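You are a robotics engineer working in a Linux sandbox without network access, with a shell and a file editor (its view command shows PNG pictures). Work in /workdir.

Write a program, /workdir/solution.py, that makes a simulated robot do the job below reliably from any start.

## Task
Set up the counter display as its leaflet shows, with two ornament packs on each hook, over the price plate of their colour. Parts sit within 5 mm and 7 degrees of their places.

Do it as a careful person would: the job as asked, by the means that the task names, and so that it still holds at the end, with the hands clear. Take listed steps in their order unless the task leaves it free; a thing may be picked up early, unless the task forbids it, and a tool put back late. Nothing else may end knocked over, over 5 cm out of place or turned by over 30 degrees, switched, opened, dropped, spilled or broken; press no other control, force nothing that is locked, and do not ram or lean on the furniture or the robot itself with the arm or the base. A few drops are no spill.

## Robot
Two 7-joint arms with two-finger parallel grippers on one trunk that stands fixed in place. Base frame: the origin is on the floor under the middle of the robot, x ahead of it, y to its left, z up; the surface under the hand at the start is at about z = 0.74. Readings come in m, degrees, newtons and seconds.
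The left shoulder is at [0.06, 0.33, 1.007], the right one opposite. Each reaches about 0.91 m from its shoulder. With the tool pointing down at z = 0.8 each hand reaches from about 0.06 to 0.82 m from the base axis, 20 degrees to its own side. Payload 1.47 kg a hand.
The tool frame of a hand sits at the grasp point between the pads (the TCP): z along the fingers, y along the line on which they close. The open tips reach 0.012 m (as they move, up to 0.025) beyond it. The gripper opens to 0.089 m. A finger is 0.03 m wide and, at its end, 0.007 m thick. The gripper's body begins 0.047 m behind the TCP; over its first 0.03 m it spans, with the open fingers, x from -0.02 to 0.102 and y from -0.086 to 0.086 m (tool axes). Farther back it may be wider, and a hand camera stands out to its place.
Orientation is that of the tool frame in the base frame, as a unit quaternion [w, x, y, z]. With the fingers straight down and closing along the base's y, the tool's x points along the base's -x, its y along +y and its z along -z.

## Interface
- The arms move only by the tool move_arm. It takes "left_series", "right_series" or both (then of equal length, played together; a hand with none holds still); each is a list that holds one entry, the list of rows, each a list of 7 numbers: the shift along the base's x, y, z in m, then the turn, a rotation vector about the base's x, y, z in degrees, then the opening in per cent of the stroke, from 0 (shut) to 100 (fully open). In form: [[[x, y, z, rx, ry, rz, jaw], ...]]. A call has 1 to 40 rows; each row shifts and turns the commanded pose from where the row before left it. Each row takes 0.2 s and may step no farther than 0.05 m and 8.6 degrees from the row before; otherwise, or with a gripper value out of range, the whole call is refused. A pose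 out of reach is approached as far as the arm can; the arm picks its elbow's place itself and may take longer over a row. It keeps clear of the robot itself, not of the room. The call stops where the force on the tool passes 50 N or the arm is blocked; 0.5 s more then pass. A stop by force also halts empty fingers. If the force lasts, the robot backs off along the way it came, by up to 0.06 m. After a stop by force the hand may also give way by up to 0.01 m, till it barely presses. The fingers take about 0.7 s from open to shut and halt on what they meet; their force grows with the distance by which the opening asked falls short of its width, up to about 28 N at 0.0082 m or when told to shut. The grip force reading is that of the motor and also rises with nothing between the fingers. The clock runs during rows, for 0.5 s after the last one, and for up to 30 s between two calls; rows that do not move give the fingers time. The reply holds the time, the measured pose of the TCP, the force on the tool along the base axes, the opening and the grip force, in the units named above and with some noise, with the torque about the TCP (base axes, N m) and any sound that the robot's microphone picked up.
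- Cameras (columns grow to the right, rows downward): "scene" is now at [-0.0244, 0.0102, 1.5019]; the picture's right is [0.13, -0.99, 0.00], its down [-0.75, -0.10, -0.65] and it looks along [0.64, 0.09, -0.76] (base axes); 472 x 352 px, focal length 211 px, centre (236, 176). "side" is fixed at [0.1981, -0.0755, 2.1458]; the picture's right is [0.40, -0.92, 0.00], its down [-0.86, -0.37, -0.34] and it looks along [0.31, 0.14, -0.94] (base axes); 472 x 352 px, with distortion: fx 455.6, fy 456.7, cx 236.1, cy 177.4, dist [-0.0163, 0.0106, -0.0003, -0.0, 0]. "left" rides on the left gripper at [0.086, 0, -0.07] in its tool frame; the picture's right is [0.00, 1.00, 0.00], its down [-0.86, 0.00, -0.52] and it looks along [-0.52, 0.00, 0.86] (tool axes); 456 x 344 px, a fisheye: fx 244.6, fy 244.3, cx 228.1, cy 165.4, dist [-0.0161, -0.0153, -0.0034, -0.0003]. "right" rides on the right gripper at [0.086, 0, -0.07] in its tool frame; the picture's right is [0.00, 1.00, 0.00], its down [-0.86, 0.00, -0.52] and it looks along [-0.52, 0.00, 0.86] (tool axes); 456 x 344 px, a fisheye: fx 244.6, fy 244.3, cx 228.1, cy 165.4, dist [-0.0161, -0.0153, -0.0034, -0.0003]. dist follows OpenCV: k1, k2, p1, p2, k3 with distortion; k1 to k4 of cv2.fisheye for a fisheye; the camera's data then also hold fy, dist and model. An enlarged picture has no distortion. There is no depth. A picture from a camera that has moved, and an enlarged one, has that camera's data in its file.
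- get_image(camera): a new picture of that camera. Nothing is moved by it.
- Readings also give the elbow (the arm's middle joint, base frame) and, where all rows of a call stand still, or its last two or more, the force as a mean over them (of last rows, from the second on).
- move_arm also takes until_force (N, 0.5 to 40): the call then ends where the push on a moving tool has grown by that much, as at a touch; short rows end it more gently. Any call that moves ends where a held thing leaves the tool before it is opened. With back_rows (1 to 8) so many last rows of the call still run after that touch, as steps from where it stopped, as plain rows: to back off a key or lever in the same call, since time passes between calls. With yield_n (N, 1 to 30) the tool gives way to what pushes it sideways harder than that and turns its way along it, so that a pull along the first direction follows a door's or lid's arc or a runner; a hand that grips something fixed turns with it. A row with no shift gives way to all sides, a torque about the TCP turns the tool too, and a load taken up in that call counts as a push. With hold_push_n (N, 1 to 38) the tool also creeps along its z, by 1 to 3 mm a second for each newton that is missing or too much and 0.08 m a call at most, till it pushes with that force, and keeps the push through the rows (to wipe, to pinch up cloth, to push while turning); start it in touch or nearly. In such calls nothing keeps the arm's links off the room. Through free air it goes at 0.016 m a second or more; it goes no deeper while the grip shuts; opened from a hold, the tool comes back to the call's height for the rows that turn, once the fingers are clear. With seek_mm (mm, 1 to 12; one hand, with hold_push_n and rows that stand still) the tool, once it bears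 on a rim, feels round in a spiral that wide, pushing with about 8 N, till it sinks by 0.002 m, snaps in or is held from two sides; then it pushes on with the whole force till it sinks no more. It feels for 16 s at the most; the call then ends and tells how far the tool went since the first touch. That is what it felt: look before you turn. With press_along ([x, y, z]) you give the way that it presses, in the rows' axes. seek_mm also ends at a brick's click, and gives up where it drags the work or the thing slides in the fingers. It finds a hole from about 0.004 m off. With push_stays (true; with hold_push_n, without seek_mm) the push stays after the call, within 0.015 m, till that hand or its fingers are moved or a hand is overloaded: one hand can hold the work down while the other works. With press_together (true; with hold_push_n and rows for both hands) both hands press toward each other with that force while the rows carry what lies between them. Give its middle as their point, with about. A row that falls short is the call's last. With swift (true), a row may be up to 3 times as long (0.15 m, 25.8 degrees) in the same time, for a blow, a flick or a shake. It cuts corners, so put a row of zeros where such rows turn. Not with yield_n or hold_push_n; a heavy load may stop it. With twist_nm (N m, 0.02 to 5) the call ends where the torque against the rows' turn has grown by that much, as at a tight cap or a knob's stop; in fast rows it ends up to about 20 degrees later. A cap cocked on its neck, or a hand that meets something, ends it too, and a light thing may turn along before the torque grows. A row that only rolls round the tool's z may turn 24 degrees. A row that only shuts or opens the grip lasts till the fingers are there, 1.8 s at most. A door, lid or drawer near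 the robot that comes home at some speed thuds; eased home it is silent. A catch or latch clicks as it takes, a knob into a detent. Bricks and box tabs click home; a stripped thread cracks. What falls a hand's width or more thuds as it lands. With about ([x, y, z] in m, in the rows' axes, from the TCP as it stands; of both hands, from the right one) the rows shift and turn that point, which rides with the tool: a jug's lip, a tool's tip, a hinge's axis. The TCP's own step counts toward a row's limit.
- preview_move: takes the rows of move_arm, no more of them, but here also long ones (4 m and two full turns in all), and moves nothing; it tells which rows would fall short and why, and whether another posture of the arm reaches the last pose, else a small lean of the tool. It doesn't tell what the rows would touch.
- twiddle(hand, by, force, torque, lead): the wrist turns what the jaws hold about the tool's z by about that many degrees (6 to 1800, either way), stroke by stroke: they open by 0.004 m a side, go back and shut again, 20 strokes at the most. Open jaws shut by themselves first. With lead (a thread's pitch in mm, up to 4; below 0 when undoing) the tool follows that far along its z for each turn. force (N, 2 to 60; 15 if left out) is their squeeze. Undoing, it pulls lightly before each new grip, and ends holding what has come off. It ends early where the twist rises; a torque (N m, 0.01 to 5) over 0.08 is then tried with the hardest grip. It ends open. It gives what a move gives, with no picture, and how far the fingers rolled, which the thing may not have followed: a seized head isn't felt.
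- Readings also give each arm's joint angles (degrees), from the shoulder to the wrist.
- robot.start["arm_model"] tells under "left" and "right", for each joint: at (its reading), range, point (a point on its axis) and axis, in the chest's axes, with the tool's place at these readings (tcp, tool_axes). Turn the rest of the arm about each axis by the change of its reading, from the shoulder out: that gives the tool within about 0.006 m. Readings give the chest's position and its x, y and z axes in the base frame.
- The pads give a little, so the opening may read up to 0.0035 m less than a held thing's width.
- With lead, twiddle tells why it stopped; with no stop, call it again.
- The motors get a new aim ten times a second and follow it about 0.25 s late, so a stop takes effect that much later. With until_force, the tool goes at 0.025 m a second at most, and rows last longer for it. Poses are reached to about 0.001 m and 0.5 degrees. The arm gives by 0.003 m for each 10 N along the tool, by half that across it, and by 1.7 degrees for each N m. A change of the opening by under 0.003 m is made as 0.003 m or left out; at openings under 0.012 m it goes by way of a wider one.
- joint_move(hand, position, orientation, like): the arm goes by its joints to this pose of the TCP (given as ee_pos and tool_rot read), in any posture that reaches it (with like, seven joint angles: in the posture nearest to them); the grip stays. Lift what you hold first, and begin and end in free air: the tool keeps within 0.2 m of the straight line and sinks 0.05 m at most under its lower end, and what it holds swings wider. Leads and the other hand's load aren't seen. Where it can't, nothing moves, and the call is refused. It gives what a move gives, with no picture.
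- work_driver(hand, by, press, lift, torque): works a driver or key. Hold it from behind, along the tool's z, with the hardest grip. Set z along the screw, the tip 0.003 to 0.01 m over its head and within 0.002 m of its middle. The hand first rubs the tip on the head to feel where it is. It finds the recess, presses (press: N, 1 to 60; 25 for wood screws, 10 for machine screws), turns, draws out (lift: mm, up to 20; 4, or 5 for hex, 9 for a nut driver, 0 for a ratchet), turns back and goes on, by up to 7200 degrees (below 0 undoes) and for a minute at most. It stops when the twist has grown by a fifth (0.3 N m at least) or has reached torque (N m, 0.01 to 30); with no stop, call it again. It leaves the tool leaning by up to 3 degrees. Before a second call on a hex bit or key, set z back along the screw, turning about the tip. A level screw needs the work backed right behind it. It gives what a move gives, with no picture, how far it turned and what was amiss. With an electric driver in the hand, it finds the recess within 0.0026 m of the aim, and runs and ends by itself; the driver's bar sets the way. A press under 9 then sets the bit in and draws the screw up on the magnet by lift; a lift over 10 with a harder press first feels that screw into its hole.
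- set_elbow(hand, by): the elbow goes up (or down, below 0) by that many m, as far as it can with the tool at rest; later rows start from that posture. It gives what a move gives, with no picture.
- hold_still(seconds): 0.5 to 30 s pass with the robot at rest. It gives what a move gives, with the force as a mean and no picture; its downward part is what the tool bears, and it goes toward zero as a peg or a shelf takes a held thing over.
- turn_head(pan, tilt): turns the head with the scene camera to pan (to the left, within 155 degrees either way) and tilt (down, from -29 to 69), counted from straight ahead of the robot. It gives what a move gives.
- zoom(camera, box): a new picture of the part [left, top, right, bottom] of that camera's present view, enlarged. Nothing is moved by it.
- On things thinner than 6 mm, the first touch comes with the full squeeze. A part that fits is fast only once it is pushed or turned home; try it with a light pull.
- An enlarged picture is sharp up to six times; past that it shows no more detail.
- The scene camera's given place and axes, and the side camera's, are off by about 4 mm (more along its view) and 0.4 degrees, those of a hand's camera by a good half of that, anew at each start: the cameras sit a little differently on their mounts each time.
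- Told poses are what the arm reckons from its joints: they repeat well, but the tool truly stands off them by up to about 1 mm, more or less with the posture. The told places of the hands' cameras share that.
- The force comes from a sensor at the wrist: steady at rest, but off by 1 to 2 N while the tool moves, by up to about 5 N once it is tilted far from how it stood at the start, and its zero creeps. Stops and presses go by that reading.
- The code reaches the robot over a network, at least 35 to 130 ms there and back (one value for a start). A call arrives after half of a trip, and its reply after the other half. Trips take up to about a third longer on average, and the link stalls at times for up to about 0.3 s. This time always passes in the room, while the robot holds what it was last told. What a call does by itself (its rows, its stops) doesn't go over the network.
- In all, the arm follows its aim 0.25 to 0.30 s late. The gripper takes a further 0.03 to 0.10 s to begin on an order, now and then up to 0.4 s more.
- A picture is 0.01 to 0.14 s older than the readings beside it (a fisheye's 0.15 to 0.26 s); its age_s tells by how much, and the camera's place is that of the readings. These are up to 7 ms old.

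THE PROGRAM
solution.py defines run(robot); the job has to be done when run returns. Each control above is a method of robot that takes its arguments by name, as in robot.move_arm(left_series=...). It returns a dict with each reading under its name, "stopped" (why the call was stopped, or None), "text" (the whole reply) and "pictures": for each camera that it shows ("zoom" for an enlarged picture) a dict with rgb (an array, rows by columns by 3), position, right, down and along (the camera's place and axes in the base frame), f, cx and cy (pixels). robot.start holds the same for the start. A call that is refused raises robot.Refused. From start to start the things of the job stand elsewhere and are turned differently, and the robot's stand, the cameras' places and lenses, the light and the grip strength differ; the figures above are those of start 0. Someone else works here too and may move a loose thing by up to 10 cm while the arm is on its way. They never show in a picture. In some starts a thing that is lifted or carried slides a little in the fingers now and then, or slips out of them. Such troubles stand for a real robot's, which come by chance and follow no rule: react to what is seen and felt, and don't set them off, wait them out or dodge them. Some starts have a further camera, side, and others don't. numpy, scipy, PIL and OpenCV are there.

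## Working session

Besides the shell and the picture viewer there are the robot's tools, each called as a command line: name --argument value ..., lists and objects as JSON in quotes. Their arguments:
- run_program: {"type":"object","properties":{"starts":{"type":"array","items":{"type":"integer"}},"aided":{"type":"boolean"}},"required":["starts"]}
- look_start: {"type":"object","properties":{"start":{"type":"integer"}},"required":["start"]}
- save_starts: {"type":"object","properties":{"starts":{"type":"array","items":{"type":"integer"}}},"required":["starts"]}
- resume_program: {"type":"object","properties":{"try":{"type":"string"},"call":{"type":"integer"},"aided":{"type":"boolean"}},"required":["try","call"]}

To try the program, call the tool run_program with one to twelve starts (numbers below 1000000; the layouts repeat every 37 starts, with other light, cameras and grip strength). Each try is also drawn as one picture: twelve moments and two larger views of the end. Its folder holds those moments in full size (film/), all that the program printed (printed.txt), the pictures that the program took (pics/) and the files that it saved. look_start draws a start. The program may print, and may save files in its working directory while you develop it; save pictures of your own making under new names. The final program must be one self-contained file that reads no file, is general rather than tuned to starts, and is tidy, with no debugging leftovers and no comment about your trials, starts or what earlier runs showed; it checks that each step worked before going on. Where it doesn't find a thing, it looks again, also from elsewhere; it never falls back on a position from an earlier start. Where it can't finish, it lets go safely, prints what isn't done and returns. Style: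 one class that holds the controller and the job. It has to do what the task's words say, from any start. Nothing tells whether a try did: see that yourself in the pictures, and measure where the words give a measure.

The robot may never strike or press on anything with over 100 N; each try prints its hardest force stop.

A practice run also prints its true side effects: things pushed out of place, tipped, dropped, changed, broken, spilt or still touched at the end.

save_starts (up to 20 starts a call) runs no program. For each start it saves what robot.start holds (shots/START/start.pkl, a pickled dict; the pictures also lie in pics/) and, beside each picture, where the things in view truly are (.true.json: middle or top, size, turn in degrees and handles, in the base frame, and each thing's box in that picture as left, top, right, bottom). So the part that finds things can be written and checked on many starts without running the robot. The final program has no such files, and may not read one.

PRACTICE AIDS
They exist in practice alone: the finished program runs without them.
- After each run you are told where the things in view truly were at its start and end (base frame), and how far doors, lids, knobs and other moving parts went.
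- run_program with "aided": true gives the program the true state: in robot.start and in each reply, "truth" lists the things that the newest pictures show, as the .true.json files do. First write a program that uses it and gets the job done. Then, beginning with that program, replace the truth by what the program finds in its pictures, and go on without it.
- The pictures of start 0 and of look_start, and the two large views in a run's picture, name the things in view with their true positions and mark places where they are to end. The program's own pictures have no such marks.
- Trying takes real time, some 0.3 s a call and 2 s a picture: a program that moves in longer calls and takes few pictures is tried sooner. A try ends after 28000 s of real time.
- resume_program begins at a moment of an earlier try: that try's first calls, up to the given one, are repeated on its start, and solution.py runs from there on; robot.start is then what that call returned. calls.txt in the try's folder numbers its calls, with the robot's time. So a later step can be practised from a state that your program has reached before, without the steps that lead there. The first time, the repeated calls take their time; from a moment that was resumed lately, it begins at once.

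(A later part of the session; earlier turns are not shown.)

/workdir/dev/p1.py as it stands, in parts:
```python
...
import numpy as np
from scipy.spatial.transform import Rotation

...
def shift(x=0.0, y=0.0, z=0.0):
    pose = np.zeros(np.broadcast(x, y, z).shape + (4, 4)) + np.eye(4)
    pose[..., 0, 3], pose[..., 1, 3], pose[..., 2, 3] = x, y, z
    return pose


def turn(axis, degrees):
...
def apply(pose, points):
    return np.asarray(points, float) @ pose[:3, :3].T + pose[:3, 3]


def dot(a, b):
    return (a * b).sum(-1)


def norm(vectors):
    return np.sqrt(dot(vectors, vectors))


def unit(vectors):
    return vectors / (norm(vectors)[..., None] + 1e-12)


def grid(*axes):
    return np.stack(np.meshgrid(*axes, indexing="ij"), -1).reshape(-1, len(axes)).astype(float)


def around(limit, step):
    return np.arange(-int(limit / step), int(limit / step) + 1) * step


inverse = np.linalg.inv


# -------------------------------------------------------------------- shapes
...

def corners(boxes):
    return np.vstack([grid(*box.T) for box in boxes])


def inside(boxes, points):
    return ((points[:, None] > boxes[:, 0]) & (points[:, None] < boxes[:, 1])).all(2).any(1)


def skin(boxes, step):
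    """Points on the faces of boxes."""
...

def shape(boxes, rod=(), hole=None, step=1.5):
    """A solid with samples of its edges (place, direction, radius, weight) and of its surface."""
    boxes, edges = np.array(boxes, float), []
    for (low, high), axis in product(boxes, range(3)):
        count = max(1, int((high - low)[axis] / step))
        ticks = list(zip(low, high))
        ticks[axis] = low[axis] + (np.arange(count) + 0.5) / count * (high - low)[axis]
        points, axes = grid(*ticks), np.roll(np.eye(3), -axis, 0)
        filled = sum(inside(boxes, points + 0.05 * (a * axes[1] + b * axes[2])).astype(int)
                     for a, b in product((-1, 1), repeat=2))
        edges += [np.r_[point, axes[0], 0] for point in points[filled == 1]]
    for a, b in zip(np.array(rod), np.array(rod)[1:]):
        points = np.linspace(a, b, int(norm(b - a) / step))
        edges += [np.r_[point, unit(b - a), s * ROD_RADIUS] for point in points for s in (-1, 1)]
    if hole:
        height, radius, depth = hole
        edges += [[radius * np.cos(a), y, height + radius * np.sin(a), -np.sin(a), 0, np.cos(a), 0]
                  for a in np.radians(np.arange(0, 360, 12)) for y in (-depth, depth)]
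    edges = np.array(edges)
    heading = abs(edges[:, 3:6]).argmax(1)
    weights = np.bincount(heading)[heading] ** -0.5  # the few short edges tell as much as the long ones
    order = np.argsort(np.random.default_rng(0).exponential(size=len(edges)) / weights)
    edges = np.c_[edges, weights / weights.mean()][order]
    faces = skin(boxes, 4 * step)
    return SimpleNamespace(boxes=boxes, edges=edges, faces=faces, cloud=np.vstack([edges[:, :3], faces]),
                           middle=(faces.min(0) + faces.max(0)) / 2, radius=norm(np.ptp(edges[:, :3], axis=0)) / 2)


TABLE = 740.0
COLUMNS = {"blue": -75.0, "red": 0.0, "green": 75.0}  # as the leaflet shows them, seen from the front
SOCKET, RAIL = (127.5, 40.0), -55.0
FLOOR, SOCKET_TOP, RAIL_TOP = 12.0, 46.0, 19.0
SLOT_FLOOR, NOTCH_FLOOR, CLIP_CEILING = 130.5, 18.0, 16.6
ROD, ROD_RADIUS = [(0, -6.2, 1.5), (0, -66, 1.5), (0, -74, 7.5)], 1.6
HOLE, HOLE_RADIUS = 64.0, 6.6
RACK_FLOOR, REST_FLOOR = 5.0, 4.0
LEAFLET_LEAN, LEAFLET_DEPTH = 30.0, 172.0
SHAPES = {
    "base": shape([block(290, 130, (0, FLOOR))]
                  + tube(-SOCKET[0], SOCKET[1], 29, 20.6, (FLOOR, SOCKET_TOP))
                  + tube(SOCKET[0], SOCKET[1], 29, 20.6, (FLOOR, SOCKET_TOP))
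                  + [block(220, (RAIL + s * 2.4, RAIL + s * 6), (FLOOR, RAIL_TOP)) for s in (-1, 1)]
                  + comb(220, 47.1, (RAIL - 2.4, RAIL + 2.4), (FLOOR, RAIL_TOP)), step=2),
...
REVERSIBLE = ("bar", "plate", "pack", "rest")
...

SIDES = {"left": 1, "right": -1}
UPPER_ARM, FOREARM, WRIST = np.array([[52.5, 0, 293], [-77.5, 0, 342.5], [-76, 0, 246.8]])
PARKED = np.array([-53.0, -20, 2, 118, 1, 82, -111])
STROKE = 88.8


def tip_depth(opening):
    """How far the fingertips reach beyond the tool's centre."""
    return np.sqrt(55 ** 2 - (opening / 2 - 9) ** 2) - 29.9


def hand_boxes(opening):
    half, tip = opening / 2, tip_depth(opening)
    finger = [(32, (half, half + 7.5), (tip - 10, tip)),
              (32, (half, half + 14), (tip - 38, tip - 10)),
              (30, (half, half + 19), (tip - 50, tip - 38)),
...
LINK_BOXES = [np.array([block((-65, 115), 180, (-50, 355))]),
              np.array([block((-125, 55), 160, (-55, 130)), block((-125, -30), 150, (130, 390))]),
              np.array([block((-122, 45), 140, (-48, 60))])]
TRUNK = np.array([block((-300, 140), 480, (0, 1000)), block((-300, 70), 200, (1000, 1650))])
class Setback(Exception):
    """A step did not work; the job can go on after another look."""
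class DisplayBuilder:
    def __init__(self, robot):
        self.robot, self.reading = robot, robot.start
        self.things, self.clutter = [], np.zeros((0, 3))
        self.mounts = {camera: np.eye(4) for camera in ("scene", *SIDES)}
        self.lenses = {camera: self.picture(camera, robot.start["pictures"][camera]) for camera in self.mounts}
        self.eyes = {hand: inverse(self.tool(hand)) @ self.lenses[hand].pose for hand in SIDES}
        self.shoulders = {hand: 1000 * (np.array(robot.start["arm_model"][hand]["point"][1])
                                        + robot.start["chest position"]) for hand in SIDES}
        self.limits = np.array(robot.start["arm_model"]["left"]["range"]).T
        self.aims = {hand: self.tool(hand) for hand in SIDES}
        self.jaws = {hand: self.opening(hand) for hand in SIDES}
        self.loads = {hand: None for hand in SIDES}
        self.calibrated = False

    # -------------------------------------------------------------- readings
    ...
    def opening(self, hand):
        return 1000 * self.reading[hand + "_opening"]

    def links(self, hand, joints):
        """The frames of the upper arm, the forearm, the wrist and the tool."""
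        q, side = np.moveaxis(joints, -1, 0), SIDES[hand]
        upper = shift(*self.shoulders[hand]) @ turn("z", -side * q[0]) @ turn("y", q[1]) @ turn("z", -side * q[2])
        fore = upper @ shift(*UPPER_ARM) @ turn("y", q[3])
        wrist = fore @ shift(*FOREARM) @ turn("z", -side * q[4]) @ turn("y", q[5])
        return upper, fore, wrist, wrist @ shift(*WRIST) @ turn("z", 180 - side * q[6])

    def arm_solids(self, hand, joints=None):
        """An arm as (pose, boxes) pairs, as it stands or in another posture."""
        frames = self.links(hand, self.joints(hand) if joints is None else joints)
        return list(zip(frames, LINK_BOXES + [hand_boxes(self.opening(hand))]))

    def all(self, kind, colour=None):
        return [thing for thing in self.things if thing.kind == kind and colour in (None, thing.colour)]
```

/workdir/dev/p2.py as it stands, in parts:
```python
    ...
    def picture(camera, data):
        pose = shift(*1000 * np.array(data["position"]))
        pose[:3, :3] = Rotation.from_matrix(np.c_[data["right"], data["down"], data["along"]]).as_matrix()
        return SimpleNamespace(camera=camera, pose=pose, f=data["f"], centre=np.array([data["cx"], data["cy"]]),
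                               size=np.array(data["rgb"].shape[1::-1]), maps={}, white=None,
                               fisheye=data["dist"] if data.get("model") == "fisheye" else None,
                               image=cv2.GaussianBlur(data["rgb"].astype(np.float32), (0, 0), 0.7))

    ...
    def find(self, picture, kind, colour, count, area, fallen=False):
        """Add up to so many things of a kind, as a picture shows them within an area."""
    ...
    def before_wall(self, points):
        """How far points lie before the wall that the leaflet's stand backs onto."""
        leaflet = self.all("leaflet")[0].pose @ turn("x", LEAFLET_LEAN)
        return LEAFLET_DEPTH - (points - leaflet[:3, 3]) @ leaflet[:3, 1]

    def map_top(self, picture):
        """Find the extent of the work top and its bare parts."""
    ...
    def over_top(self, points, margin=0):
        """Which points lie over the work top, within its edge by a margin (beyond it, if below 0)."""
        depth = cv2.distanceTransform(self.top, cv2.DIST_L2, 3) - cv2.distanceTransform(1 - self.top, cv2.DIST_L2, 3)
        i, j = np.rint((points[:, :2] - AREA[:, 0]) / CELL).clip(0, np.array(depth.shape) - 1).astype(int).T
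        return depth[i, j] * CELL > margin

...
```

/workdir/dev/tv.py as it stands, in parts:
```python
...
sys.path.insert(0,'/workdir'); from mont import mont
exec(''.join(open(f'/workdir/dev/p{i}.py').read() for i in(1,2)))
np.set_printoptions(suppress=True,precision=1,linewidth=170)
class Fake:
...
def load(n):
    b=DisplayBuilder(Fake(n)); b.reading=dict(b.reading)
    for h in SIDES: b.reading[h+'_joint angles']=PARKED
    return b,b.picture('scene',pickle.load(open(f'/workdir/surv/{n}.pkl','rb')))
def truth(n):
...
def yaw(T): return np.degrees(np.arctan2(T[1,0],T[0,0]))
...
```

View /workdir/v/a.png

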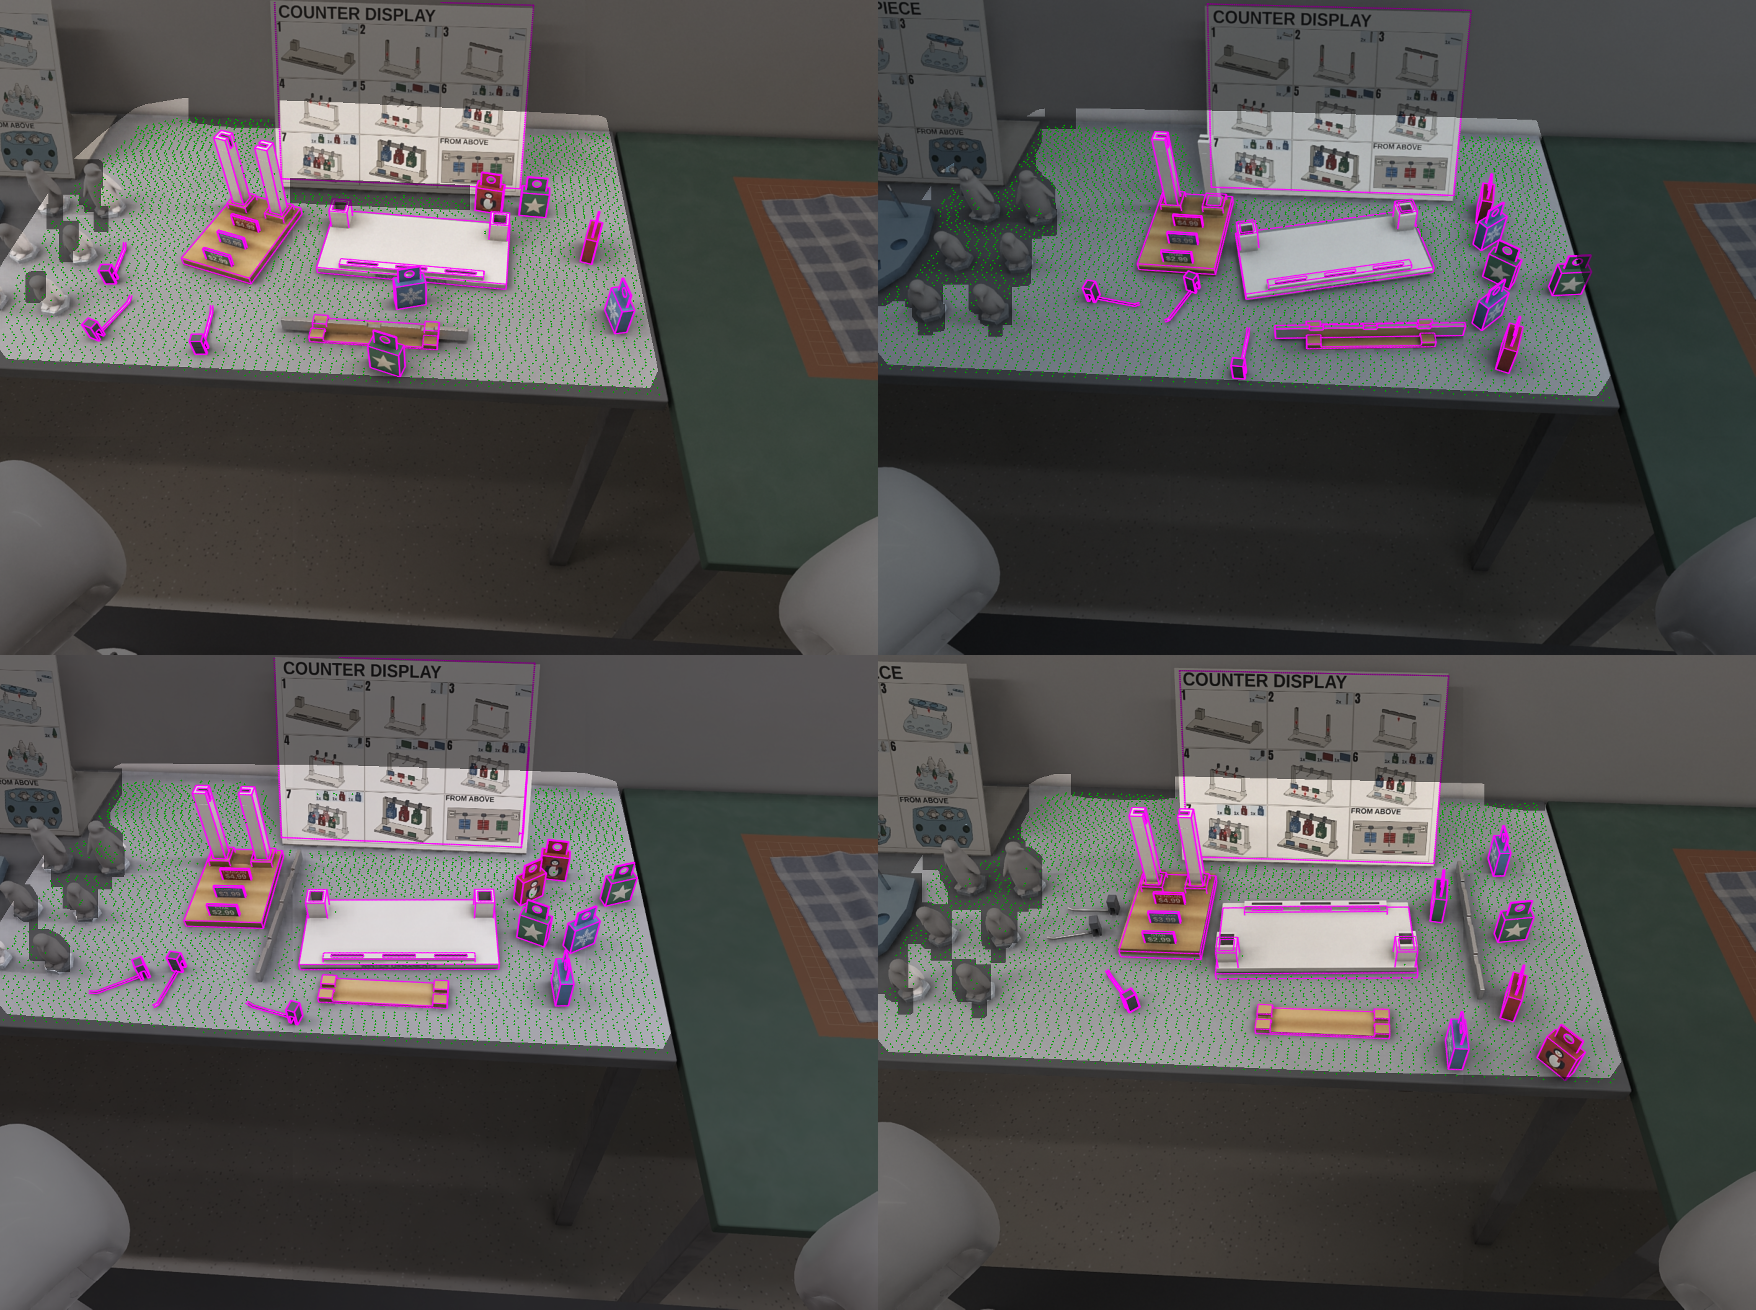

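```bash
cd /workdir/dev; python3 - <<'E'
s=open('p1.py').read()
s=s.replace('''def shape(boxes, rod=()''','''def thin(points, cell):
    """One of the points from each cube of a size."""
    return points[np.unique(np.floor(points / cell) @ (1, 4096, 4096 ** 2), return_index=True)[1]]


def gaps(boxes, points, moves, limit):
    """The least distance, up to a limit, between points and boxes, for each of some shifts of the boxes."""
    least = np.full(len(moves), float(limit))
    low, high = boxes[:, 0] + moves.min(0) - limit, boxes[:, 1] + moves.max(0) + limit
    points = points[((points > low.min(0)) & (points < high.max(0))).all(1)]
    for box, near in zip(boxes, ((points > low[:, None]) & (points < high[:, None])).all(2)):
        if near.any():
            local = points[near] - moves[:, None]
            least = np.minimum(least, norm(np.maximum(box[0] - local, local - box[1]).clip(0)).min(1))
    return least


def shape(boxes, rod=()''')
s=s.replace("cloud=np.vstack([edges[:, :3], faces]),\n","cloud=thin(np.vstack([edges[:, :3], faces]), 3),\n")
s=s.replace('''    faces = skin(boxes, 4 * step)
    return SimpleNamespace(boxes=boxes, edges=edges, faces=faces,''','''    faces = skin(boxes, 4 * step)
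    bulk = np.array([*boxes, *(np.sort([a, b], 0) + [[-ROD_RADIUS], [ROD_RADIUS]] for a, b in zip(rod, rod[1:]))])
    return SimpleNamespace(boxes=boxes, bulk=bulk, edges=edges, faces=faces,
                          ''')
s=s.replace('''def corners(boxes):
    return np.vstack([grid(*box.T) for box in boxes])''','''def corners(boxes):
    boxes = np.asarray(boxes)
    return np.where(CUBE, boxes[:, 1:], boxes[:, :1]).reshape(-1, 3)''')
s=s.replace("inverse = np.linalg.inv\n","inverse = np.linalg.inv\nCUBE, UP = grid(*[(0, 1)] * 3) > 0, np.array([0.0, 0, 1])\n")
s=s.replace('''STROKE = 88.8
''','''STROKE = 88.8
# Ways to hold each part: the axis on which the fingers close, the width there, where the pads go, and a cost.
GRIPS = {
    "upright": [(axis, 20, (0, 0, z), cost) for axis in (0, 1) for z, cost in ((125, 0), (95, 0.5))],
    "bar": [(axis, width, (x, 0, 11), abs(x) / 40) for axis, width in ((1, 6), (2, 22)) for x in (0, -37, 37, -95, 95)],
    "hook": [(1, 12.5, (0, 0, 20), 0), (0, 16, (0, 0, 26), 0)],
    "plate": [(0, 46, (0, 0, 20), 0), (1, 4, (0, 0, 20), 0), (1, 4, (-12, 0, 20), 0.3), (1, 4, (12, 0, 20), 0.3)],
    "pack": [(0, 44, (0, 0, 38), 0), (1, 18, (0, 0, 32), 1)],
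}
PAD_SHIFTS = grid((0, -5, 5, -10, 10), [0], (0, -3, -6, -9, -12, -16))
STANDOFF, LIFT = 70.0, 30.0
''')
s=s.replace('''        self.calibrated = False
''','''        self.grip_tables = {kind: self.grip_table(kind) for kind in GRIPS}
        self.chance = np.random.default_rng(0)
''')
s=s.replace('''    def arm_solids(self, hand, joints=None):
        """An arm as (pose, boxes) pairs, as it stands or in another posture."""
        frames = self.links(hand, self.joints(hand) if joints is None else joints)
        return list(zip(frames, LINK_BOXES + [hand_boxes(self.opening(hand))]))
''','''    def arm_solids(self, hand):
        """An arm as (pose, boxes) pairs."""
        frames = (*self.links(hand, self.joints(hand))[:3], self.tool(hand))
        return list(zip(frames, LINK_BOXES + [hand_boxes(self.opening(hand))]))
''')
s=s.replace("from scipy.spatial.transform","from scipy.sparse.csgraph import dijkstra\nfrom scipy.spatial.transform")
open('p1.py','w').write(s)
E
cat > p3.py <<'E'

    # ------------------------------------------------------ reach and clearance

    def postures(self, hand, tools):
        """For each pose of the tool: the postures that give it, and how awkward they are."""
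        rolls = around(165, 5)
        flange = (tools[..., None, :, :] @ turn("z", rolls - 180))[..., :3, :3]
        ray = tools[..., None, :3, 3] - flange @ WRIST - self.shoulders[hand]
        upper, fore = norm(UPPER_ARM), norm(FOREARM)
        upper_slant, fore_slant = np.arctan2(*UPPER_ARM[::2]), np.arctan2(*FOREARM[::2])
        bend = np.arccos(((dot(ray, ray) - upper ** 2 - fore ** 2) / (2 * upper * fore)).clip(-1, 1))
        elbow = bend + upper_slant - fore_slant
        slant = upper_slant + np.arctan2(fore * np.sin(bend), upper + fore * np.cos(bend))
        ray, pitch_axis = unit(ray), flange[..., 1]
        across = pitch_axis - dot(ray, pitch_axis)[..., None] * ray
        share = -dot(ray, pitch_axis) / (np.tan(elbow - slant) * norm(across) + 1e-9)
        possible, share, across = (bend > 0.3) & (abs(share) < 1), share.clip(-1, 1)[..., None], unit(across)
        joints, costs = [], []
        for branch in (1, -1):
            sag = share * across + branch * np.sqrt(1 - share ** 2) * np.cross(ray, across)
            y, cos, sin = np.cross(ray, sag), np.cos(slant)[..., None], np.sin(slant)[..., None]
            x, z = sin * ray + cos * sag, cos * ray - sin * sag
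            sign = np.where(x[..., 2] > 0, -1, 1)
            fore_x = np.cos(elbow)[..., None] * x - np.sin(elbow)[..., None] * z
            fore_z = np.cross(fore_x, y)
            q = np.degrees(np.stack([-np.arctan2(sign * z[..., 1], sign * z[..., 0]),
                                     sign * np.arccos(z[..., 2].clip(-1, 1)),
                                     -np.arctan2(sign * y[..., 2], -sign * x[..., 2]), elbow,
                                     np.arctan2(dot(fore_x, pitch_axis), dot(y, pitch_axis)),
                                     np.arctan2(-dot(fore_z, flange[..., 0]), dot(fore_z, flange[..., 2])),
                                     np.radians(rolls) + 0 * elbow], -1))
            q[..., ::2] *= SIDES[hand]
            swivel = np.degrees(np.arctan2(y[..., 2], -sag[..., 2]))
            spare = np.minimum(q - self.limits[0], self.limits[1] - q)
            cost = ((swivel / 50) ** 2 + (q[..., 4] / 120) ** 2 + ((1 - spare / 30).clip(0) ** 2).sum(-1)
                    + ((70 - q[..., 3]).clip(0) / 25) ** 2 + np.exp(-(q[..., 5] / 20) ** 2)
                    + ((q[..., [3, 5]] - 135).clip(0) ** 2).sum(-1) / 200)
            joints.append(q)
            costs.append(np.where(possible & (spare.min(-1) > 8) & (abs(swivel) < 80), cost, np.inf))
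        return np.concatenate(joints, -2), np.concatenate(costs, -1)

    def easiest(self, hand, paths):
        """For each short path of the tool: the postures along it, and how awkward they are."""
        joints, costs = self.postures(hand, paths)
        costs = costs.mean(1)
        return joints[np.arange(len(paths)), :, costs.argmin(1)], costs.min(1)

    def akin(self, hand, tool, like):
        """The posture for a pose of the tool that is most like another one; None if there is none."""
        joints, costs = self.postures(hand, tool)
        change = joints - like
        change[:, 0], change[:, 2] = change[:, 0] + change[:, 2], 0.2 * (change[:, 0] - change[:, 2])
        costs = norm(change) + 5 * costs
        return joints[costs.argmin()] if np.isfinite(costs.min()) and norm(change[costs.argmin()]) < 90 else None

    def obstacles(self, but=()):
        """Points on everything that stands on the work top."""
        return np.vstack([apply(thing.pose, thing.shape.cloud) for thing in self.things
                          if not any(thing is other for other in but)] + [self.clutter])

    def surroundings(self, hand):
        """Points on all that an arm has to keep clear of."""
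        other = [apply(pose, skin(boxes, 30)) for pose, boxes in self.arm_solids(OTHER[hand])]
        return np.vstack([thin(self.obstacles([self.loads[hand]]), 8), skin(TRUNK, 50), *other])

    def room(self, solids, points, limit):
        """The least distance, up to a limit, of solids from some points, the work top and the wall."""
        for pose, boxes in solids:
            tips = apply(pose, corners(boxes))
            limit = min(limit, tips[:, 2].min() - TABLE, self.before_wall(tips).min())
            if limit <= 0:
                return 0.0
            limit = gaps(boxes, (points - pose[:3, 3]) @ pose[:3, :3], np.zeros((1, 3)), limit)[0]
        return limit

    def hand_solids(self, hand, tool):
        """A hand and what it holds, with the tool at a pose."""
        load = self.loads[hand]
        return [(tool, hand_boxes(self.opening(hand)))] + ([(tool @ load.grip, load.shape.bulk)] if load else [])

    def arm_room(self, hand, joints, points, limit):
        _, fore, wrist, tool = self.links(hand, joints)
        return self.room(self.hand_solids(hand, tool) + list(zip((fore, wrist), LINK_BOXES[1:])), points, limit)

    # ------------------------------------------------------------------ routes

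    def way_out(self, hand, tool, joints, points):
        """A pose in free air, with its posture, that the tool gets to in a straight line from a tight place."""
        start = self.arm_room(hand, joints, points, FREE)
        best = start, tool, joints
        inward = unit((self.shoulders[hand] - tool[:3, 3]) * (1, 1, 0))
        ways = [UP - tool[:3, 2], -tool[:3, 2], UP, UP + inward, UP + 3 * inward, -tool[:3, 1], tool[:3, 1]]
        for way in unit(np.array(ways)):
            posture, room = joints, start
            for length in np.arange(12, 200, 12):
                if best[0] >= FREE:
                    return best[1:]
                pose = shift(*length * way) @ tool
                posture = self.akin(hand, pose, posture)
                before, room = room, -1 if posture is None else self.arm_room(hand, posture, points, FREE)
                if room < min(before - 0.5, 6) or room <= 0 and length > 25:
                    break
                if room > best[0] + 1:
                    best = room, pose, posture
        return best[1:]

    def route(self, hand, start, goal, points):
        """The postures to pass through between two others, keeping a load over the work top."""
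        nodes = [start, goal, PARKED]
        for joints, (back, up) in product((start, goal, (start + goal) / 2), ((0, 90), (90, 90), (60, 200), (200, 150))):
            tool = self.links(hand, joints)[3]
            inward = unit((self.shoulders[hand] - tool[:3, 3]) * (1, 1, 0))
            nodes.append(self.akin(hand, shift(*back * inward + up * UP) @ tool, joints))
        nodes += list(start + self.chance.random((24, 7)) * (goal - start) + self.chance.normal(0, 15, (24, 7)))
        nodes = np.array([q for q in nodes if q is not None and (abs(q - self.limits.mean(0))
                                                                 < np.ptp(self.limits, axis=0) / 2 + 1).all()])
        needed = min(self.arm_room(hand, joints, points, FREE) for joints in (start, goal)) * 0.75
        lengths = norm((nodes[:, None] - nodes) * (1, 1, 1, 1, 0.6, 0.6, 0.3)) + 20
        checked = set()
        while True:
            distances, previous = dijkstra(lengths, indices=1, return_predecessors=True)
            if distances[0] > 1e5:
                raise Setback("no free way for the arm")
            path = [0]
            while path[-1] != 1:
                path.append(previous[path[-1]])
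            for a, b in set(zip(path, path[1:])) - checked:
                between = np.linspace(nodes[a], nodes[b], int(lengths[a, b] / 3))
                if not all(self.arm_room(hand, q, points, needed + 1) > needed
                           for q in self.chance.permutation(between[1:])):
                    lengths[a, b] = lengths[b, a] = 1e6
                    break
                if self.loads[hand] and not self.over_top(self.links(hand, between)[3][:, :3, 3], 30).all():
                    lengths[a, b] = lengths[b, a] = lengths[a, b] + 150
                checked |= {(a, b), (b, a)}
            else:
                if sum(lengths[a, b] for a, b in zip(path, path[1:])) < distances[0] + 1:
                    return nodes[path]

    # ------------------------------------------------------------------- grips

    @staticmethod
    def grip_table(kind):
        """The tool's poses in a part's frame, the widths held, and the cost of each with each shift of the pads."""
        frames, widths, costs = [], [], []
        pad = grid(around(14, 2), [0], np.arange(-17, 12, 2))
        for (axis, width, spot, cost), tilt in product(GRIPS[kind], np.arange(0, 360, 15)):
            frame = shift(*spot) @ (turn("z", 90), np.eye(4), turn("x", 90))[axis] @ turn("y", tilt)
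            row = []
            for move in PAD_SHIFTS:
                sides = [inside(SHAPES[kind].boxes, apply(frame, pad + move + (0, s * (width / 2 - 0.3), 0)))
                         for s in (-1, 1)]
                touch = pad[sides[0] | sides[1]]
                firm = min(map(np.sum, sides)) >= 10
                row.append(cost + 40 / touch.var(0).sum() + (norm(touch.mean(0)) / 12) ** 2 if firm else np.inf)
            for flip in (0, 180):
                frames.append(frame @ shift(z=12 - tip_depth(width)) @ turn("z", flip))
                widths.append(width)
                costs.append(np.array(row)[[((PAD_SHIFTS == move * (-1 if flip else 1, 1, 1)).all(1)).argmax()
                                            for move in PAD_SHIFTS]])
        return SimpleNamespace(frames=np.array(frames), widths=np.array(widths), costs=np.array(costs))

    def options(self, thing, pose, path, slack, wanted=None, but=()):
        """For each hand, grip and shift: the cost of holding a thing at a pose and along a path that leads there."""
        table = self.grip_tables[thing.kind]
        tools = pose @ table.frames
        costs = np.full((len(SIDES), *table.costs.shape), np.inf)
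        wanted = np.isfinite(table.costs if wanted is None else wanted) & np.isinf(costs) & (tools[:, 2, 2:3] < 0.1)
        rows = np.flatnonzero(wanted.any((0, 2)))
        if not len(rows):
            return costs
        paths = np.stack([tools[rows], shift(*path[0]) @ tools[rows], tools[rows] @ shift(z=-STANDOFF)], 1)
        points = self.obstacles([thing, *but])
        rough = np.vstack([thin(points, 16), skin(TRUNK, 50)])
        points = points[norm(points - pose[:3, 3]) < 380]
        points = np.vstack([points[norm(points - pose[:3, 3]) < thing.shape.radius + 110], thin(points, 10)])
        own = apply(pose, thing.shape.cloud)
        reach = np.full(costs.shape[:2], np.inf)
        for h, hand in enumerate(SIDES):
            for row, joints, cost in zip(rows, *self.easiest(hand, paths)):
                if np.isfinite(cost) and wanted[h, row].any():
                    frames = self.links(hand, joints[0])[1:3]
                    room = self.room(list(zip(frames, LINK_BOXES[1:])), rough, 40)
                    reach[h, row] = cost + 10 / room if room > 10 else np.inf
        for row in np.flatnonzero(np.isfinite(reach).any(0)):
            tool, width = tools[row], table.widths[row]
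            shut, spread = hand_boxes(width), hand_boxes(width + 2 * slack)
            spread[:, 0, 2] -= STANDOFF
            tips = apply(tool, corners(np.vstack([shut, spread])))
            room = np.minimum(tips[:, 2].min() - TABLE + PAD_SHIFTS @ tool[2, :3], self.before_wall(tips).min() - 10)
            local = apply(inverse(tool), points)
            tests = [(spread, apply(inverse(tool), own), 2), (spread, local, 10)]
            for boxes, cloud, limit in tests + [(shut, local - step @ tool[:3, :3], 10) for step in path]:
                live = np.flatnonzero((room > 0.8) & wanted[:, row].any(0))
                if len(live):
                    room[live] = np.minimum(room[live], 10 / limit * gaps(boxes, cloud, PAD_SHIFTS[live], limit))
            tight = np.where((room > 0.8) & wanted[:, row], 4 / room.clip(0.8, 10), np.inf)
            costs[:, row] = reach[:, row, None] + tight + table.costs[row] / 2 + 0.4 * (1 + tool[2, 2])
        return costs

    def pick_options(self, thing, pose, wanted=None, but=()):
        return self.options(thing, pose, np.outer((LIFT, LIFT / 2, 0), UP), PICK_SLACK, wanted, but)

    def plan(self, thing, picks, targets, path, but=()):
        """The cheapest way to take a thing to one of some poses, given the costs of picking it up."""
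        costs = np.array([picks + self.options(thing, target, path, PLACE_SLACK, picks, but) for target in targets])
        t, h, row, k = np.unravel_index(costs.argmin(), costs.shape)
        table = self.grip_tables[thing.kind]
        return SimpleNamespace(cost=costs.min(), thing=thing, hand=list(SIDES)[h], variant=t, target=targets[t],
                               frame=table.frames[row] @ shift(*PAD_SHIFTS[k]), width=table.widths[row])

    # ------------------------------------------------------------------ places

    def holder(self, kind, key):
        """The thing that has been put in a place of the display, if any."""
        return next((thing for thing in self.all(kind) if thing.place == key), None)

    def seat(self, kind, key):
        """A place of the display: the pose of its part, the offsets of the way there, and what bears the part."""
        base = self.all("base")[0]
        if kind == "upright":
            pose, bearers = base.pose @ shift(key * SOCKET[0], SOCKET[1], FLOOR) @ turn("z", 90 + 90 * key), [base]
        elif kind == "plate":
            pose, bearers = base.pose @ shift(COLUMNS[key], RAIL, FLOOR), [base]
        elif kind == "bar":
            bearers = [self.holder("upright", side) for side in (-1, 1)]
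            left, right = (apply(upright.pose, (0, 0, SLOT_FLOOR)) for upright in bearers)
            pose = shift(*(left + right) / 2) @ turn("z", np.degrees(np.arctan2(*(right - left)[1::-1])))
        elif kind == "hook":
            bearers = self.all("bar")
            facing = turn("z", 0 if bearers[0].pose[:3, 0] @ base.pose[:3, 0] > 0 else 180)
            pose = bearers[0].pose @ facing @ shift(COLUMNS[key], 0, NOTCH_FLOOR - CLIP_CEILING)
        else:
            bearers = [self.holder("hook", key[0])]
            (_, knee, tip), depth = np.array(ROD), PACK_DEPTHS[key[1]]
            rod = apply(bearers[0].pose, [tip - (0, 14, 0), tip - (0, 0, 1.5), knee + UP, (0, -depth, knee[2])])
            pose = shift(*rod[-1] - (HOLE + HOLE_RADIUS - ROD_RADIUS) * UP)
            pose[:3, :3] = base.pose[:3, :3]
            return pose, np.vstack([rod - pose[:3, 3] - HOLE * UP, 0.4 * UP]), bearers
        return pose, np.outer((DEPTHS[kind] + HOVER, DEPTHS[kind] / 2, 0), UP), bearers

    @staticmethod
    def variants(kind, pose):
        return [pose, pose @ turn("z", 180)] if kind in REVERSIBLE else [pose]

    def free_poses(self, thing):
        """Poses in which a thing could be stood on the bare work top, the roomiest first."""
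        points = thin(self.obstacles([thing]), 10)
        spots = thin(self.bare, 25)
        spots = spots[self.over_top(spots, 45)]
        room = norm(spots[:, None, :2] - points[:, :2]).min(1)
        order = np.argsort(norm(spots[:, :2] - (470, 0)) / 5 - room.clip(0, 90))
        chosen, poses = np.full((1, 3), np.inf), []
        for spot in spots[order]:
            if len(chosen) < 8 and norm(chosen - spot).min() > 70:
                turns = shift(*spot) @ turn("z", np.arange(0, 180 if thing.kind in REVERSIBLE else 360, 45))
                turns = [pose for pose in turns if self.over_top(apply(pose, corners(thing.shape.bulk)), 20).all()
                         and gaps(thing.shape.bulk, apply(inverse(pose), points), np.zeros((1, 3)), 20)[0] > 18]
                chosen, poses = np.vstack([chosen, spot]) if turns else chosen, poses + turns
        return poses

    def plan_stopover(self, thing, picks, places):
        """The best way to stand a thing somewhere on the work top from where it can be taken on."""
        best, path = SimpleNamespace(cost=np.inf), np.outer((15, 0), UP)
        for number, pose in enumerate(self.free_poses(thing)):
            if best.cost < 9 + number / 3:
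                break
            onward = min((self.pick_options(thing, pose, costs) + costs).min() for costs in places)
            if onward < best.cost:
                plan = self.plan(thing, picks, self.variants(thing.kind, pose), path)
                plan.cost += onward
                best = min(best, plan, key=lambda option: option.cost)
        return best
E
python3 - <<'E'
s=open('/workdir/dev/p1.py').read()
s=s.replace('STANDOFF, LIFT = 70.0, 30.0\n','STANDOFF, LIFT, HOVER, FREE = 70.0, 30.0, 7.0, 36.0\nPICK_SLACK, PLACE_SLACK = 7.0, 4.0\n')
s=s.replace('SIDES = {"left": 1, "right": -1}\n','SIDES, OTHER = {"left": 1, "right": -1}, {"left": "right", "right": "left"}\n')
s=s.replace('RACK_FLOOR, REST_FLOOR','''DEPTHS = {"upright": 34.0, "bar": 19.5, "hook": 20.6, "plate": 7.0}  # how deep each part goes into its seat
PACK_DEPTHS = (29.0, 51.0)
PLACES = ([("upright", side) for side in (-1, 1)] + [("bar", 0)]
          + [(kind, colour) for kind in ("hook", "plate") for colour in COLUMNS]
          + [("pack", (colour, row)) for row in (0, 1) for colour in COLUMNS])
RACK_FLOOR, REST_FLOOR''',1)
open('/workdir/dev/p1.py','w').write(s)
E
cat > mkw.py <<'E'
# worlds from the truth + leaflet/top from pictures
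from tv import *
import os
for n in map(int,sys.argv[1:]):
    if os.path.exists(f'/workdir/surv/{n}.pkl'): b,pic=load(n)
    else: b=DisplayBuilder(Fake(n)); pic=b.picture('scene',b.robot.start['pictures']['scene'])
    b.find(pic,'leaflet','white',1,lambda s:s[:,0]>450)
    if not b.things: print(n,'no leaflet'); continue
    tr=truth(n); b.things+=tr
    pl=[t for t in tr if t.kind=='plate' and t.colour=='green'][0]; ups=[t for t in tr if t.kind=='upright']
    c=(ups[0].pose[:3,3]+ups[1].pose[:3,3])/2; d=c-pl.pose[:3,3]
    if abs(norm(ups[0].pose[:3,3]-ups[1].pose[:3,3])-70)<3: b.things.append(SimpleNamespace(kind='rack',colour='wood',shape=SHAPES['rack'],place=None,pose=shift(c[0],c[1],740)@turn('z',np.degrees(np.arctan2(d[1],d[0]))-90)))
    bar=b.all('bar')[0]
    if bar.pose[2,3]>742: b.things.append(SimpleNamespace(kind='rest',colour='wood',shape=SHAPES['rest'],place=None,pose=shift(z=-4)@bar.pose))
    b.map_top(pic)
    print(n,len(b.things),b.things[0].pose[:2,3],round(yaw(b.things[0].pose)),b.bare.min(0)[:2],b.bare.max(0)[:2])
    pickle.dump((b.things,b.top,b.bare),open(f'/workdir/surv/t{n}.pkl','wb'))
E
sed -i "s/for i in(1,2)))/for i in(1,2,3)))/" tv.py
export OMP_NUM_THREADS=1; python3 mkw.py $(seq 0 18) > /tmp/a.txt 2>&1 & python3 mkw.py $(seq 19 36) >/tmp/b.txt 2>&1; wait; cat /tmp/a.txt /tmp/b.txt
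```

```text
0 19 [805.6 149.4] -92 [ 405. -265.] [985. 675.]
1 19 [864.7 117.3] -90 [ 460. -270.] [1040.  675.]
2 19 [713.5 -88.7] -90 [ 310. -470.] [885. 670.]
3 19 [861.8  62.9] -90 [ 480. -355.] [735. 675.]
4 19 [ 743.1 -105.2] -90 [ 370. -455.] [910. 675.]
5 19 [865.1  24.2] -91 [ 455. -330.] [1040.  675.]
6 19 [789.7  -2.5] -90 [ 415. -350.] [775. 675.]
7 19 [ 694.  -103.9] -91 [ 320. -445.] [875. 625.]
8 19 [832.1  60.5] -90 [ 455. -305.] [685. 675.]
9 19 [810.5 144.7] -90 [ 425. -260.] [980. 675.]
10 18 [583.3 -53.3] -89 [ 205. -455.] [755. 670.]
11 19 [851.2  14.3] -90 [ 455. -365.] [1020.  675.]
12 18 [799.5  21.7] -92 [ 410. -375.] [980. 675.]
13 19 [684.4 -89.5] -91 [ 310. -455.] [855. 675.]
14 18 [856.3 107.4] -91 [ 455. -280.] [1025.  675.]
15 19 [794.4 -58.1] -90 [ 415. -410.] [675. 650.]
16 18 [789.2  21.8] -91 [ 415. -350.] [810. 675.]
17 19 [772.  162.4] -87 [ 420. -315.] [955. 675.]
18 19 [787.3  -2.3] -90 [ 420. -350.] [960. 675.]
19 19 [765.1  -1.2] -89 [ 405. -365.] [945. 675.]
20 19 [780.4 -23.6] -90 [ 415. -360.] [950. 675.]
21 18 [812.6  50.2] -89 [ 410. -365.] [985. 675.]
22 19 [842.3  23.2] -89 [ 460. -345.] [735. 675.]
23 18 [825.2  19.7] -90 [ 410. -320.] [985. 675.]
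24 19 [848.9  28. ] -91 [ 475. -365.] [790. 675.]
25 19 [796.8 -18.9] -91 [ 415. -360.] [880. 675.]
26 19 [692.3 -49.6] -89 [ 315. -460.] [860. 675.]
27 19 [834.6 -94.9] -88 [ 430. -420.] [735. 675.]
28 19 [ 733.8 -148.4] -91 [ 360. -450.] [910. 670.]
29 19 [787.6  23.5] -92 [ 425. -345.] [905. 675.]
30 19 [715.5 -93.9] -89 [ 330. -455.] [890. 675.]
31 18 [814.  -24.6] -90 [ 400. -370.] [985. 675.]
32 19 [823.  34.] -90 [ 425. -350.] [725. 675.]
33 19 [804.  100.9] -89 [ 430. -265.] [730. 675.]
34 19 [795.7  -0.9] -88 [ 425. -400.] [955. 630.]
35 19 [ 838.6 -121. ] -87 [ 470. -405.] [810. 670.]
36 19 [753.1  71.8] -94 [ 410. -310.] [940. 675.]
```

```bash
cd /workdir/dev; ls p3.py mkw.py; cat > feas.py <<'E'
from tv import *
def world(n):
    b=DisplayBuilder(Fake(n)); b.reading=dict(b.reading)
    for h in SIDES:
        b.reading[h+'_joint angles']=PARKED
    b.things,b.top,b.bare=pickle.load(open(f'/workdir/surv/t{n}.pkl','rb'))
    for t in b.things: t.shape=SHAPES[t.kind]
    return b
def desc(p):
    T=p.target@p.frame
    return '%s w%.0f t%.0f c%.1f'%(p.hand[0],p.width,np.degrees(np.arccos(-T[2,2])),p.cost)
if __name__=='__main__':
  for n in map(int,sys.argv[1:]):
    b=world(n); t0=time.time(); out=[]
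    for kind,key in PLACES:
        pose,path,bear=b.seat(kind,key); targets=b.variants(kind,pose)
        colour=key if kind=='plate' else key[0] if kind=='pack' else None
        cands=[t for t in b.all(kind,colour) if t.place is None]
        picks=[b.pick_options(t,t.pose) for t in cands]
        plans=[b.plan(t,p,targets,path) for t,p in zip(cands,picks)]
        p=min(plans,key=lambda p:p.cost); s=''
        if p.cost>12:
            places=[b.options(cands[0],T,path,PLACE_SLACK,but=cands) for T in targets]
            if not np.isfinite(np.min(places)): s='NOPLACE'
            elif not np.isfinite(np.min(picks)): s='NOPICK'
            else:
                i=int(np.argmin([q.min() for q in picks])); st=b.plan_stopover(cands[i],picks[i],places)
                s='[stage %.0f pick %.0f place %.0f]'%(st.cost,np.min(picks),np.min(places))
                if st.cost<p.cost:
                    cands[i].pose=st.target; p=b.plan(cands[i],b.pick_options(cands[i],st.target),targets,path)
        out.append(kind[:2]+':'+s+(desc(p) if np.isfinite(p.cost) else 'X'))
        p.thing.pose=p.target; p.thing.place=key
    base=b.all('base')[0].pose
    print(n,base[:2,3],round(yaw(base)),'%.0fs'%(time.time()-t0),' | '.join(out),flush=True)
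E
export OMP_NUM_THREADS=1; timeout 500 python3 feas.py 0 10 21
```

```text
mkw.py
p3.py
0 [648.  62.] -64 5s up:l w20 t0 c1.8 | up:l w20 t30 c2.0 | ba:l w6 t15 c2.3 | ho:l w12 t0 c2.9 | ho:l w12 t15 c3.1 | ho:l w12 t15 c3.5 | pl:l w4 t30 c3.5 | pl:l w46 t15 c4.6 | pl:l w46 t15 c4.5 | pa:l w44 t15 c2.4 | pa:r w44 t15 c2.2 | pa:r w44 t15 c2.5 | pa:r w44 t60 c4.8 | pa:r w44 t60 c3.4 | pa:r w44 t0 c3.5
10 [437. -92.] -90 6s up:l w20 t0 c1.7 | up:r w20 t15 c1.8 | ba:r w6 t15 c3.9 | ho:l w12 t0 c2.9 | ho:r w12 t0 c3.0 | ho:r w12 t0 c3.7 | pl:r w4 t15 c3.6 | pl:l w46 t15 c4.7 | pl:l w4 t15 c3.7 | pa:r w44 t15 c2.5 | pa:l w44 t15 c2.4 | pa:r w44 t15 c4.6 | pa:r w44 t15 c3.5 | pa:r w44 t15 c3.6 | pa:r w44 t15 c4.8
21 [635.  26.] 93 6s up:l w20 t15 c1.8 | up:l w20 t15 c1.8 | ba:r w6 t0 c3.2 | ho:l w12 t0 c3.1 | ho:l w12 t0 c2.9 | ho:l w12 t0 c3.2 | pl:l w4 t15 c5.3 | pl:l w4 t15 c4.9 | pl:l w4 t30 c3.1 | pa:r w44 t0 c2.9 | pa:r w44 t15 c5.9 | pa:r w44 t15 c7.5 | pa:[stage 6 pick 1 place 2]r w44 t0 c3.1 | pa:r w44 t15 c3.2 | pa:r w44 t15 c3.6
```

```bash
cd /workdir/dev; export OMP_NUM_THREADS=1; python3 feas.py $(seq 0 18) > /tmp/a.txt 2>&1 & python3 feas.py $(seq 19 36) >/tmp/b.txt 2>&1; wait; python3 - <<'E'
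import re
for l in open('/tmp/a.txt').readlines()+open('/tmp/b.txt').readlines():
    m=re.match(r'(\d+ \[.*?\] -?\d+ \d+s) (.*)',l)
    if not m: print(l.rstrip()); continue
    ps=m.group(2).split(' | ')
    print(m.group(1),' | '.join(f'{i}{p}' for i,p in enumerate(ps) if '[' in p or 'X' in p or float(p.split('c')[-1])>6.5 or 'w16' in p or 'w18' in p))
E
```

```text
0 [648.  62.] -64 5s 
1 [704.  69.] -93 5s 13pa:NOPICKX | 14pa:NOPICKX
2 [510. -63.] -92 8s 
3 [676.  23.] -88 5s 4ho:[stage 7 pick 2 place 2]l w12 t30 c3.9 | 5ho:NOPICKX
4 [590. -73.] -90 6s 
5 [685.  -9.] -112 5s 3ho:l w16 t15 c5.7 | 4ho:l w16 t15 c6.5 | 5ho:[stage 8 pick 1 place 2]r w16 t15 c5.3 | 14pa:[stage 9 pick 2 place 1]r w44 t0 c2.9
6 [660.  22.] -86 6s 
7 [511. -86.] -89 7s 
8 [669.  62.] -100 5s 3ho:l w16 t15 c5.6 | 5ho:[stage 7 pick 2 place 2]r w12 t15 c3.3
9 [626. 126.] -93 5s 
10 [437. -92.] -90 6s 
11 [701.   3.] -76 5s 13pa:[stage 6 pick 2 place 2]l w44 t15 c3.4
12 [672. -23.] -79 5s 
13 [535. -90.] -90 6s 5ho:r w16 t15 c5.3
14 [646.  97.] -87 4s 
15 [643. -31.] -82 6s 5ho:[stage 6 pick 1 place 2]r w12 t0 c3.5
16 [642.  12.] -105 5s 
17 [621.  55.] -101 6s 
18 [637.  24.] -90 6s 5ho:[stage 7 pick 2 place 2]l w12 t30 c3.7
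19 [651. -12.] 87 5s 11pa:r w44 t15 c7.6
20 [675. -20.] -83 6s 
21 [635.  26.] 93 6s 11pa:r w44 t15 c7.5 | 12pa:[stage 6 pick 1 place 2]r w44 t0 c3.1
22 [685.  22.] -90 6s 5ho:[stage 7 pick 2 place 2]r w12 t30 c4.0 | 14pa:[stage 9 pick 2 place 2]r w44 t0 c3.1
23 [658.  65.] -101 6s 5ho:l w16 t15 c5.3
24 [725. -18.] -89 5s 4ho:l w16 t30 c6.1 | 5ho:[stage 8 pick 1 place 3]r w16 t15 c5.7 | 14pa:[stage 6 pick 2 place 2]r w44 t15 c3.4
25 [632.  29.] -109 7s 3ho:l w16 t15 c5.5 | 5ho:[stage 6 pick 1 place 2]r w12 t0 c2.9
26 [529. -96.] -89 7s 
27 [602. -60.] -96 6s 5ho:[stage 5 pick 1 place 2]r w12 t0 c2.9
28 [608. -69.] -85 7s 
29 [654.   5.] -86 5s 
30 [575. -60.] -95 7s 
31 [635.  10.] -90 5s 13pa:NOPICKX
32 [618.  -5.] -86 6s 14pa:[stage 9 pick 4 place 2]r w44 t0 c2.9
33 [648. 104.] -93 6s 13pa:NOPICKX
34 [655. -37.] -71 5s 
35 [689. -19.] -96 4s 5ho:r w16 t15 c5.3
36 [656.  86.] -93 5s 5ho:l w16 t15 c5.7
```

```bash
cd /workdir/dev; export OMP_NUM_THREADS=1; cat > np_.py <<'E'
from feas import *
for n in (1,3,31,33):
    b=world(n); L=b.all('leaflet')[0]; print(n,'leaflet',L.pose[:2,3],'y range',L.pose[1,3]-210,L.pose[1,3]+210)
    for t in b.things:
        if t.kind in('pack','hook'):
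            c=b.pick_options(t,t.pose).min()
            if c>4:
                print(' ',t.kind,t.colour,t.pose[:2,3],round(yaw(t.pose)),'%.1f'%c,'without',[(o.kind,round(float(b.pick_options(t,t.pose,but=[o]).min()),1)) for o in b.things if o is not t and norm(o.pose[:2,3]-t.pose[:2,3])<260], 'alone',b.pick_options(t,t.pose,but=b.things[1:]).min())
E
python3 np_.py
```

```text
1 leaflet [864.7 117.3] y range -92.70449664302186 327.29550335697814
3 leaflet [861.8  62.9] y range -147.13903511722964 272.86096488277036
31 leaflet [814.  -24.6] y range -234.55084835933843 185.44915164066157
33 leaflet [804.  100.9] y range -109.08735950408276 310.91264049591723
```

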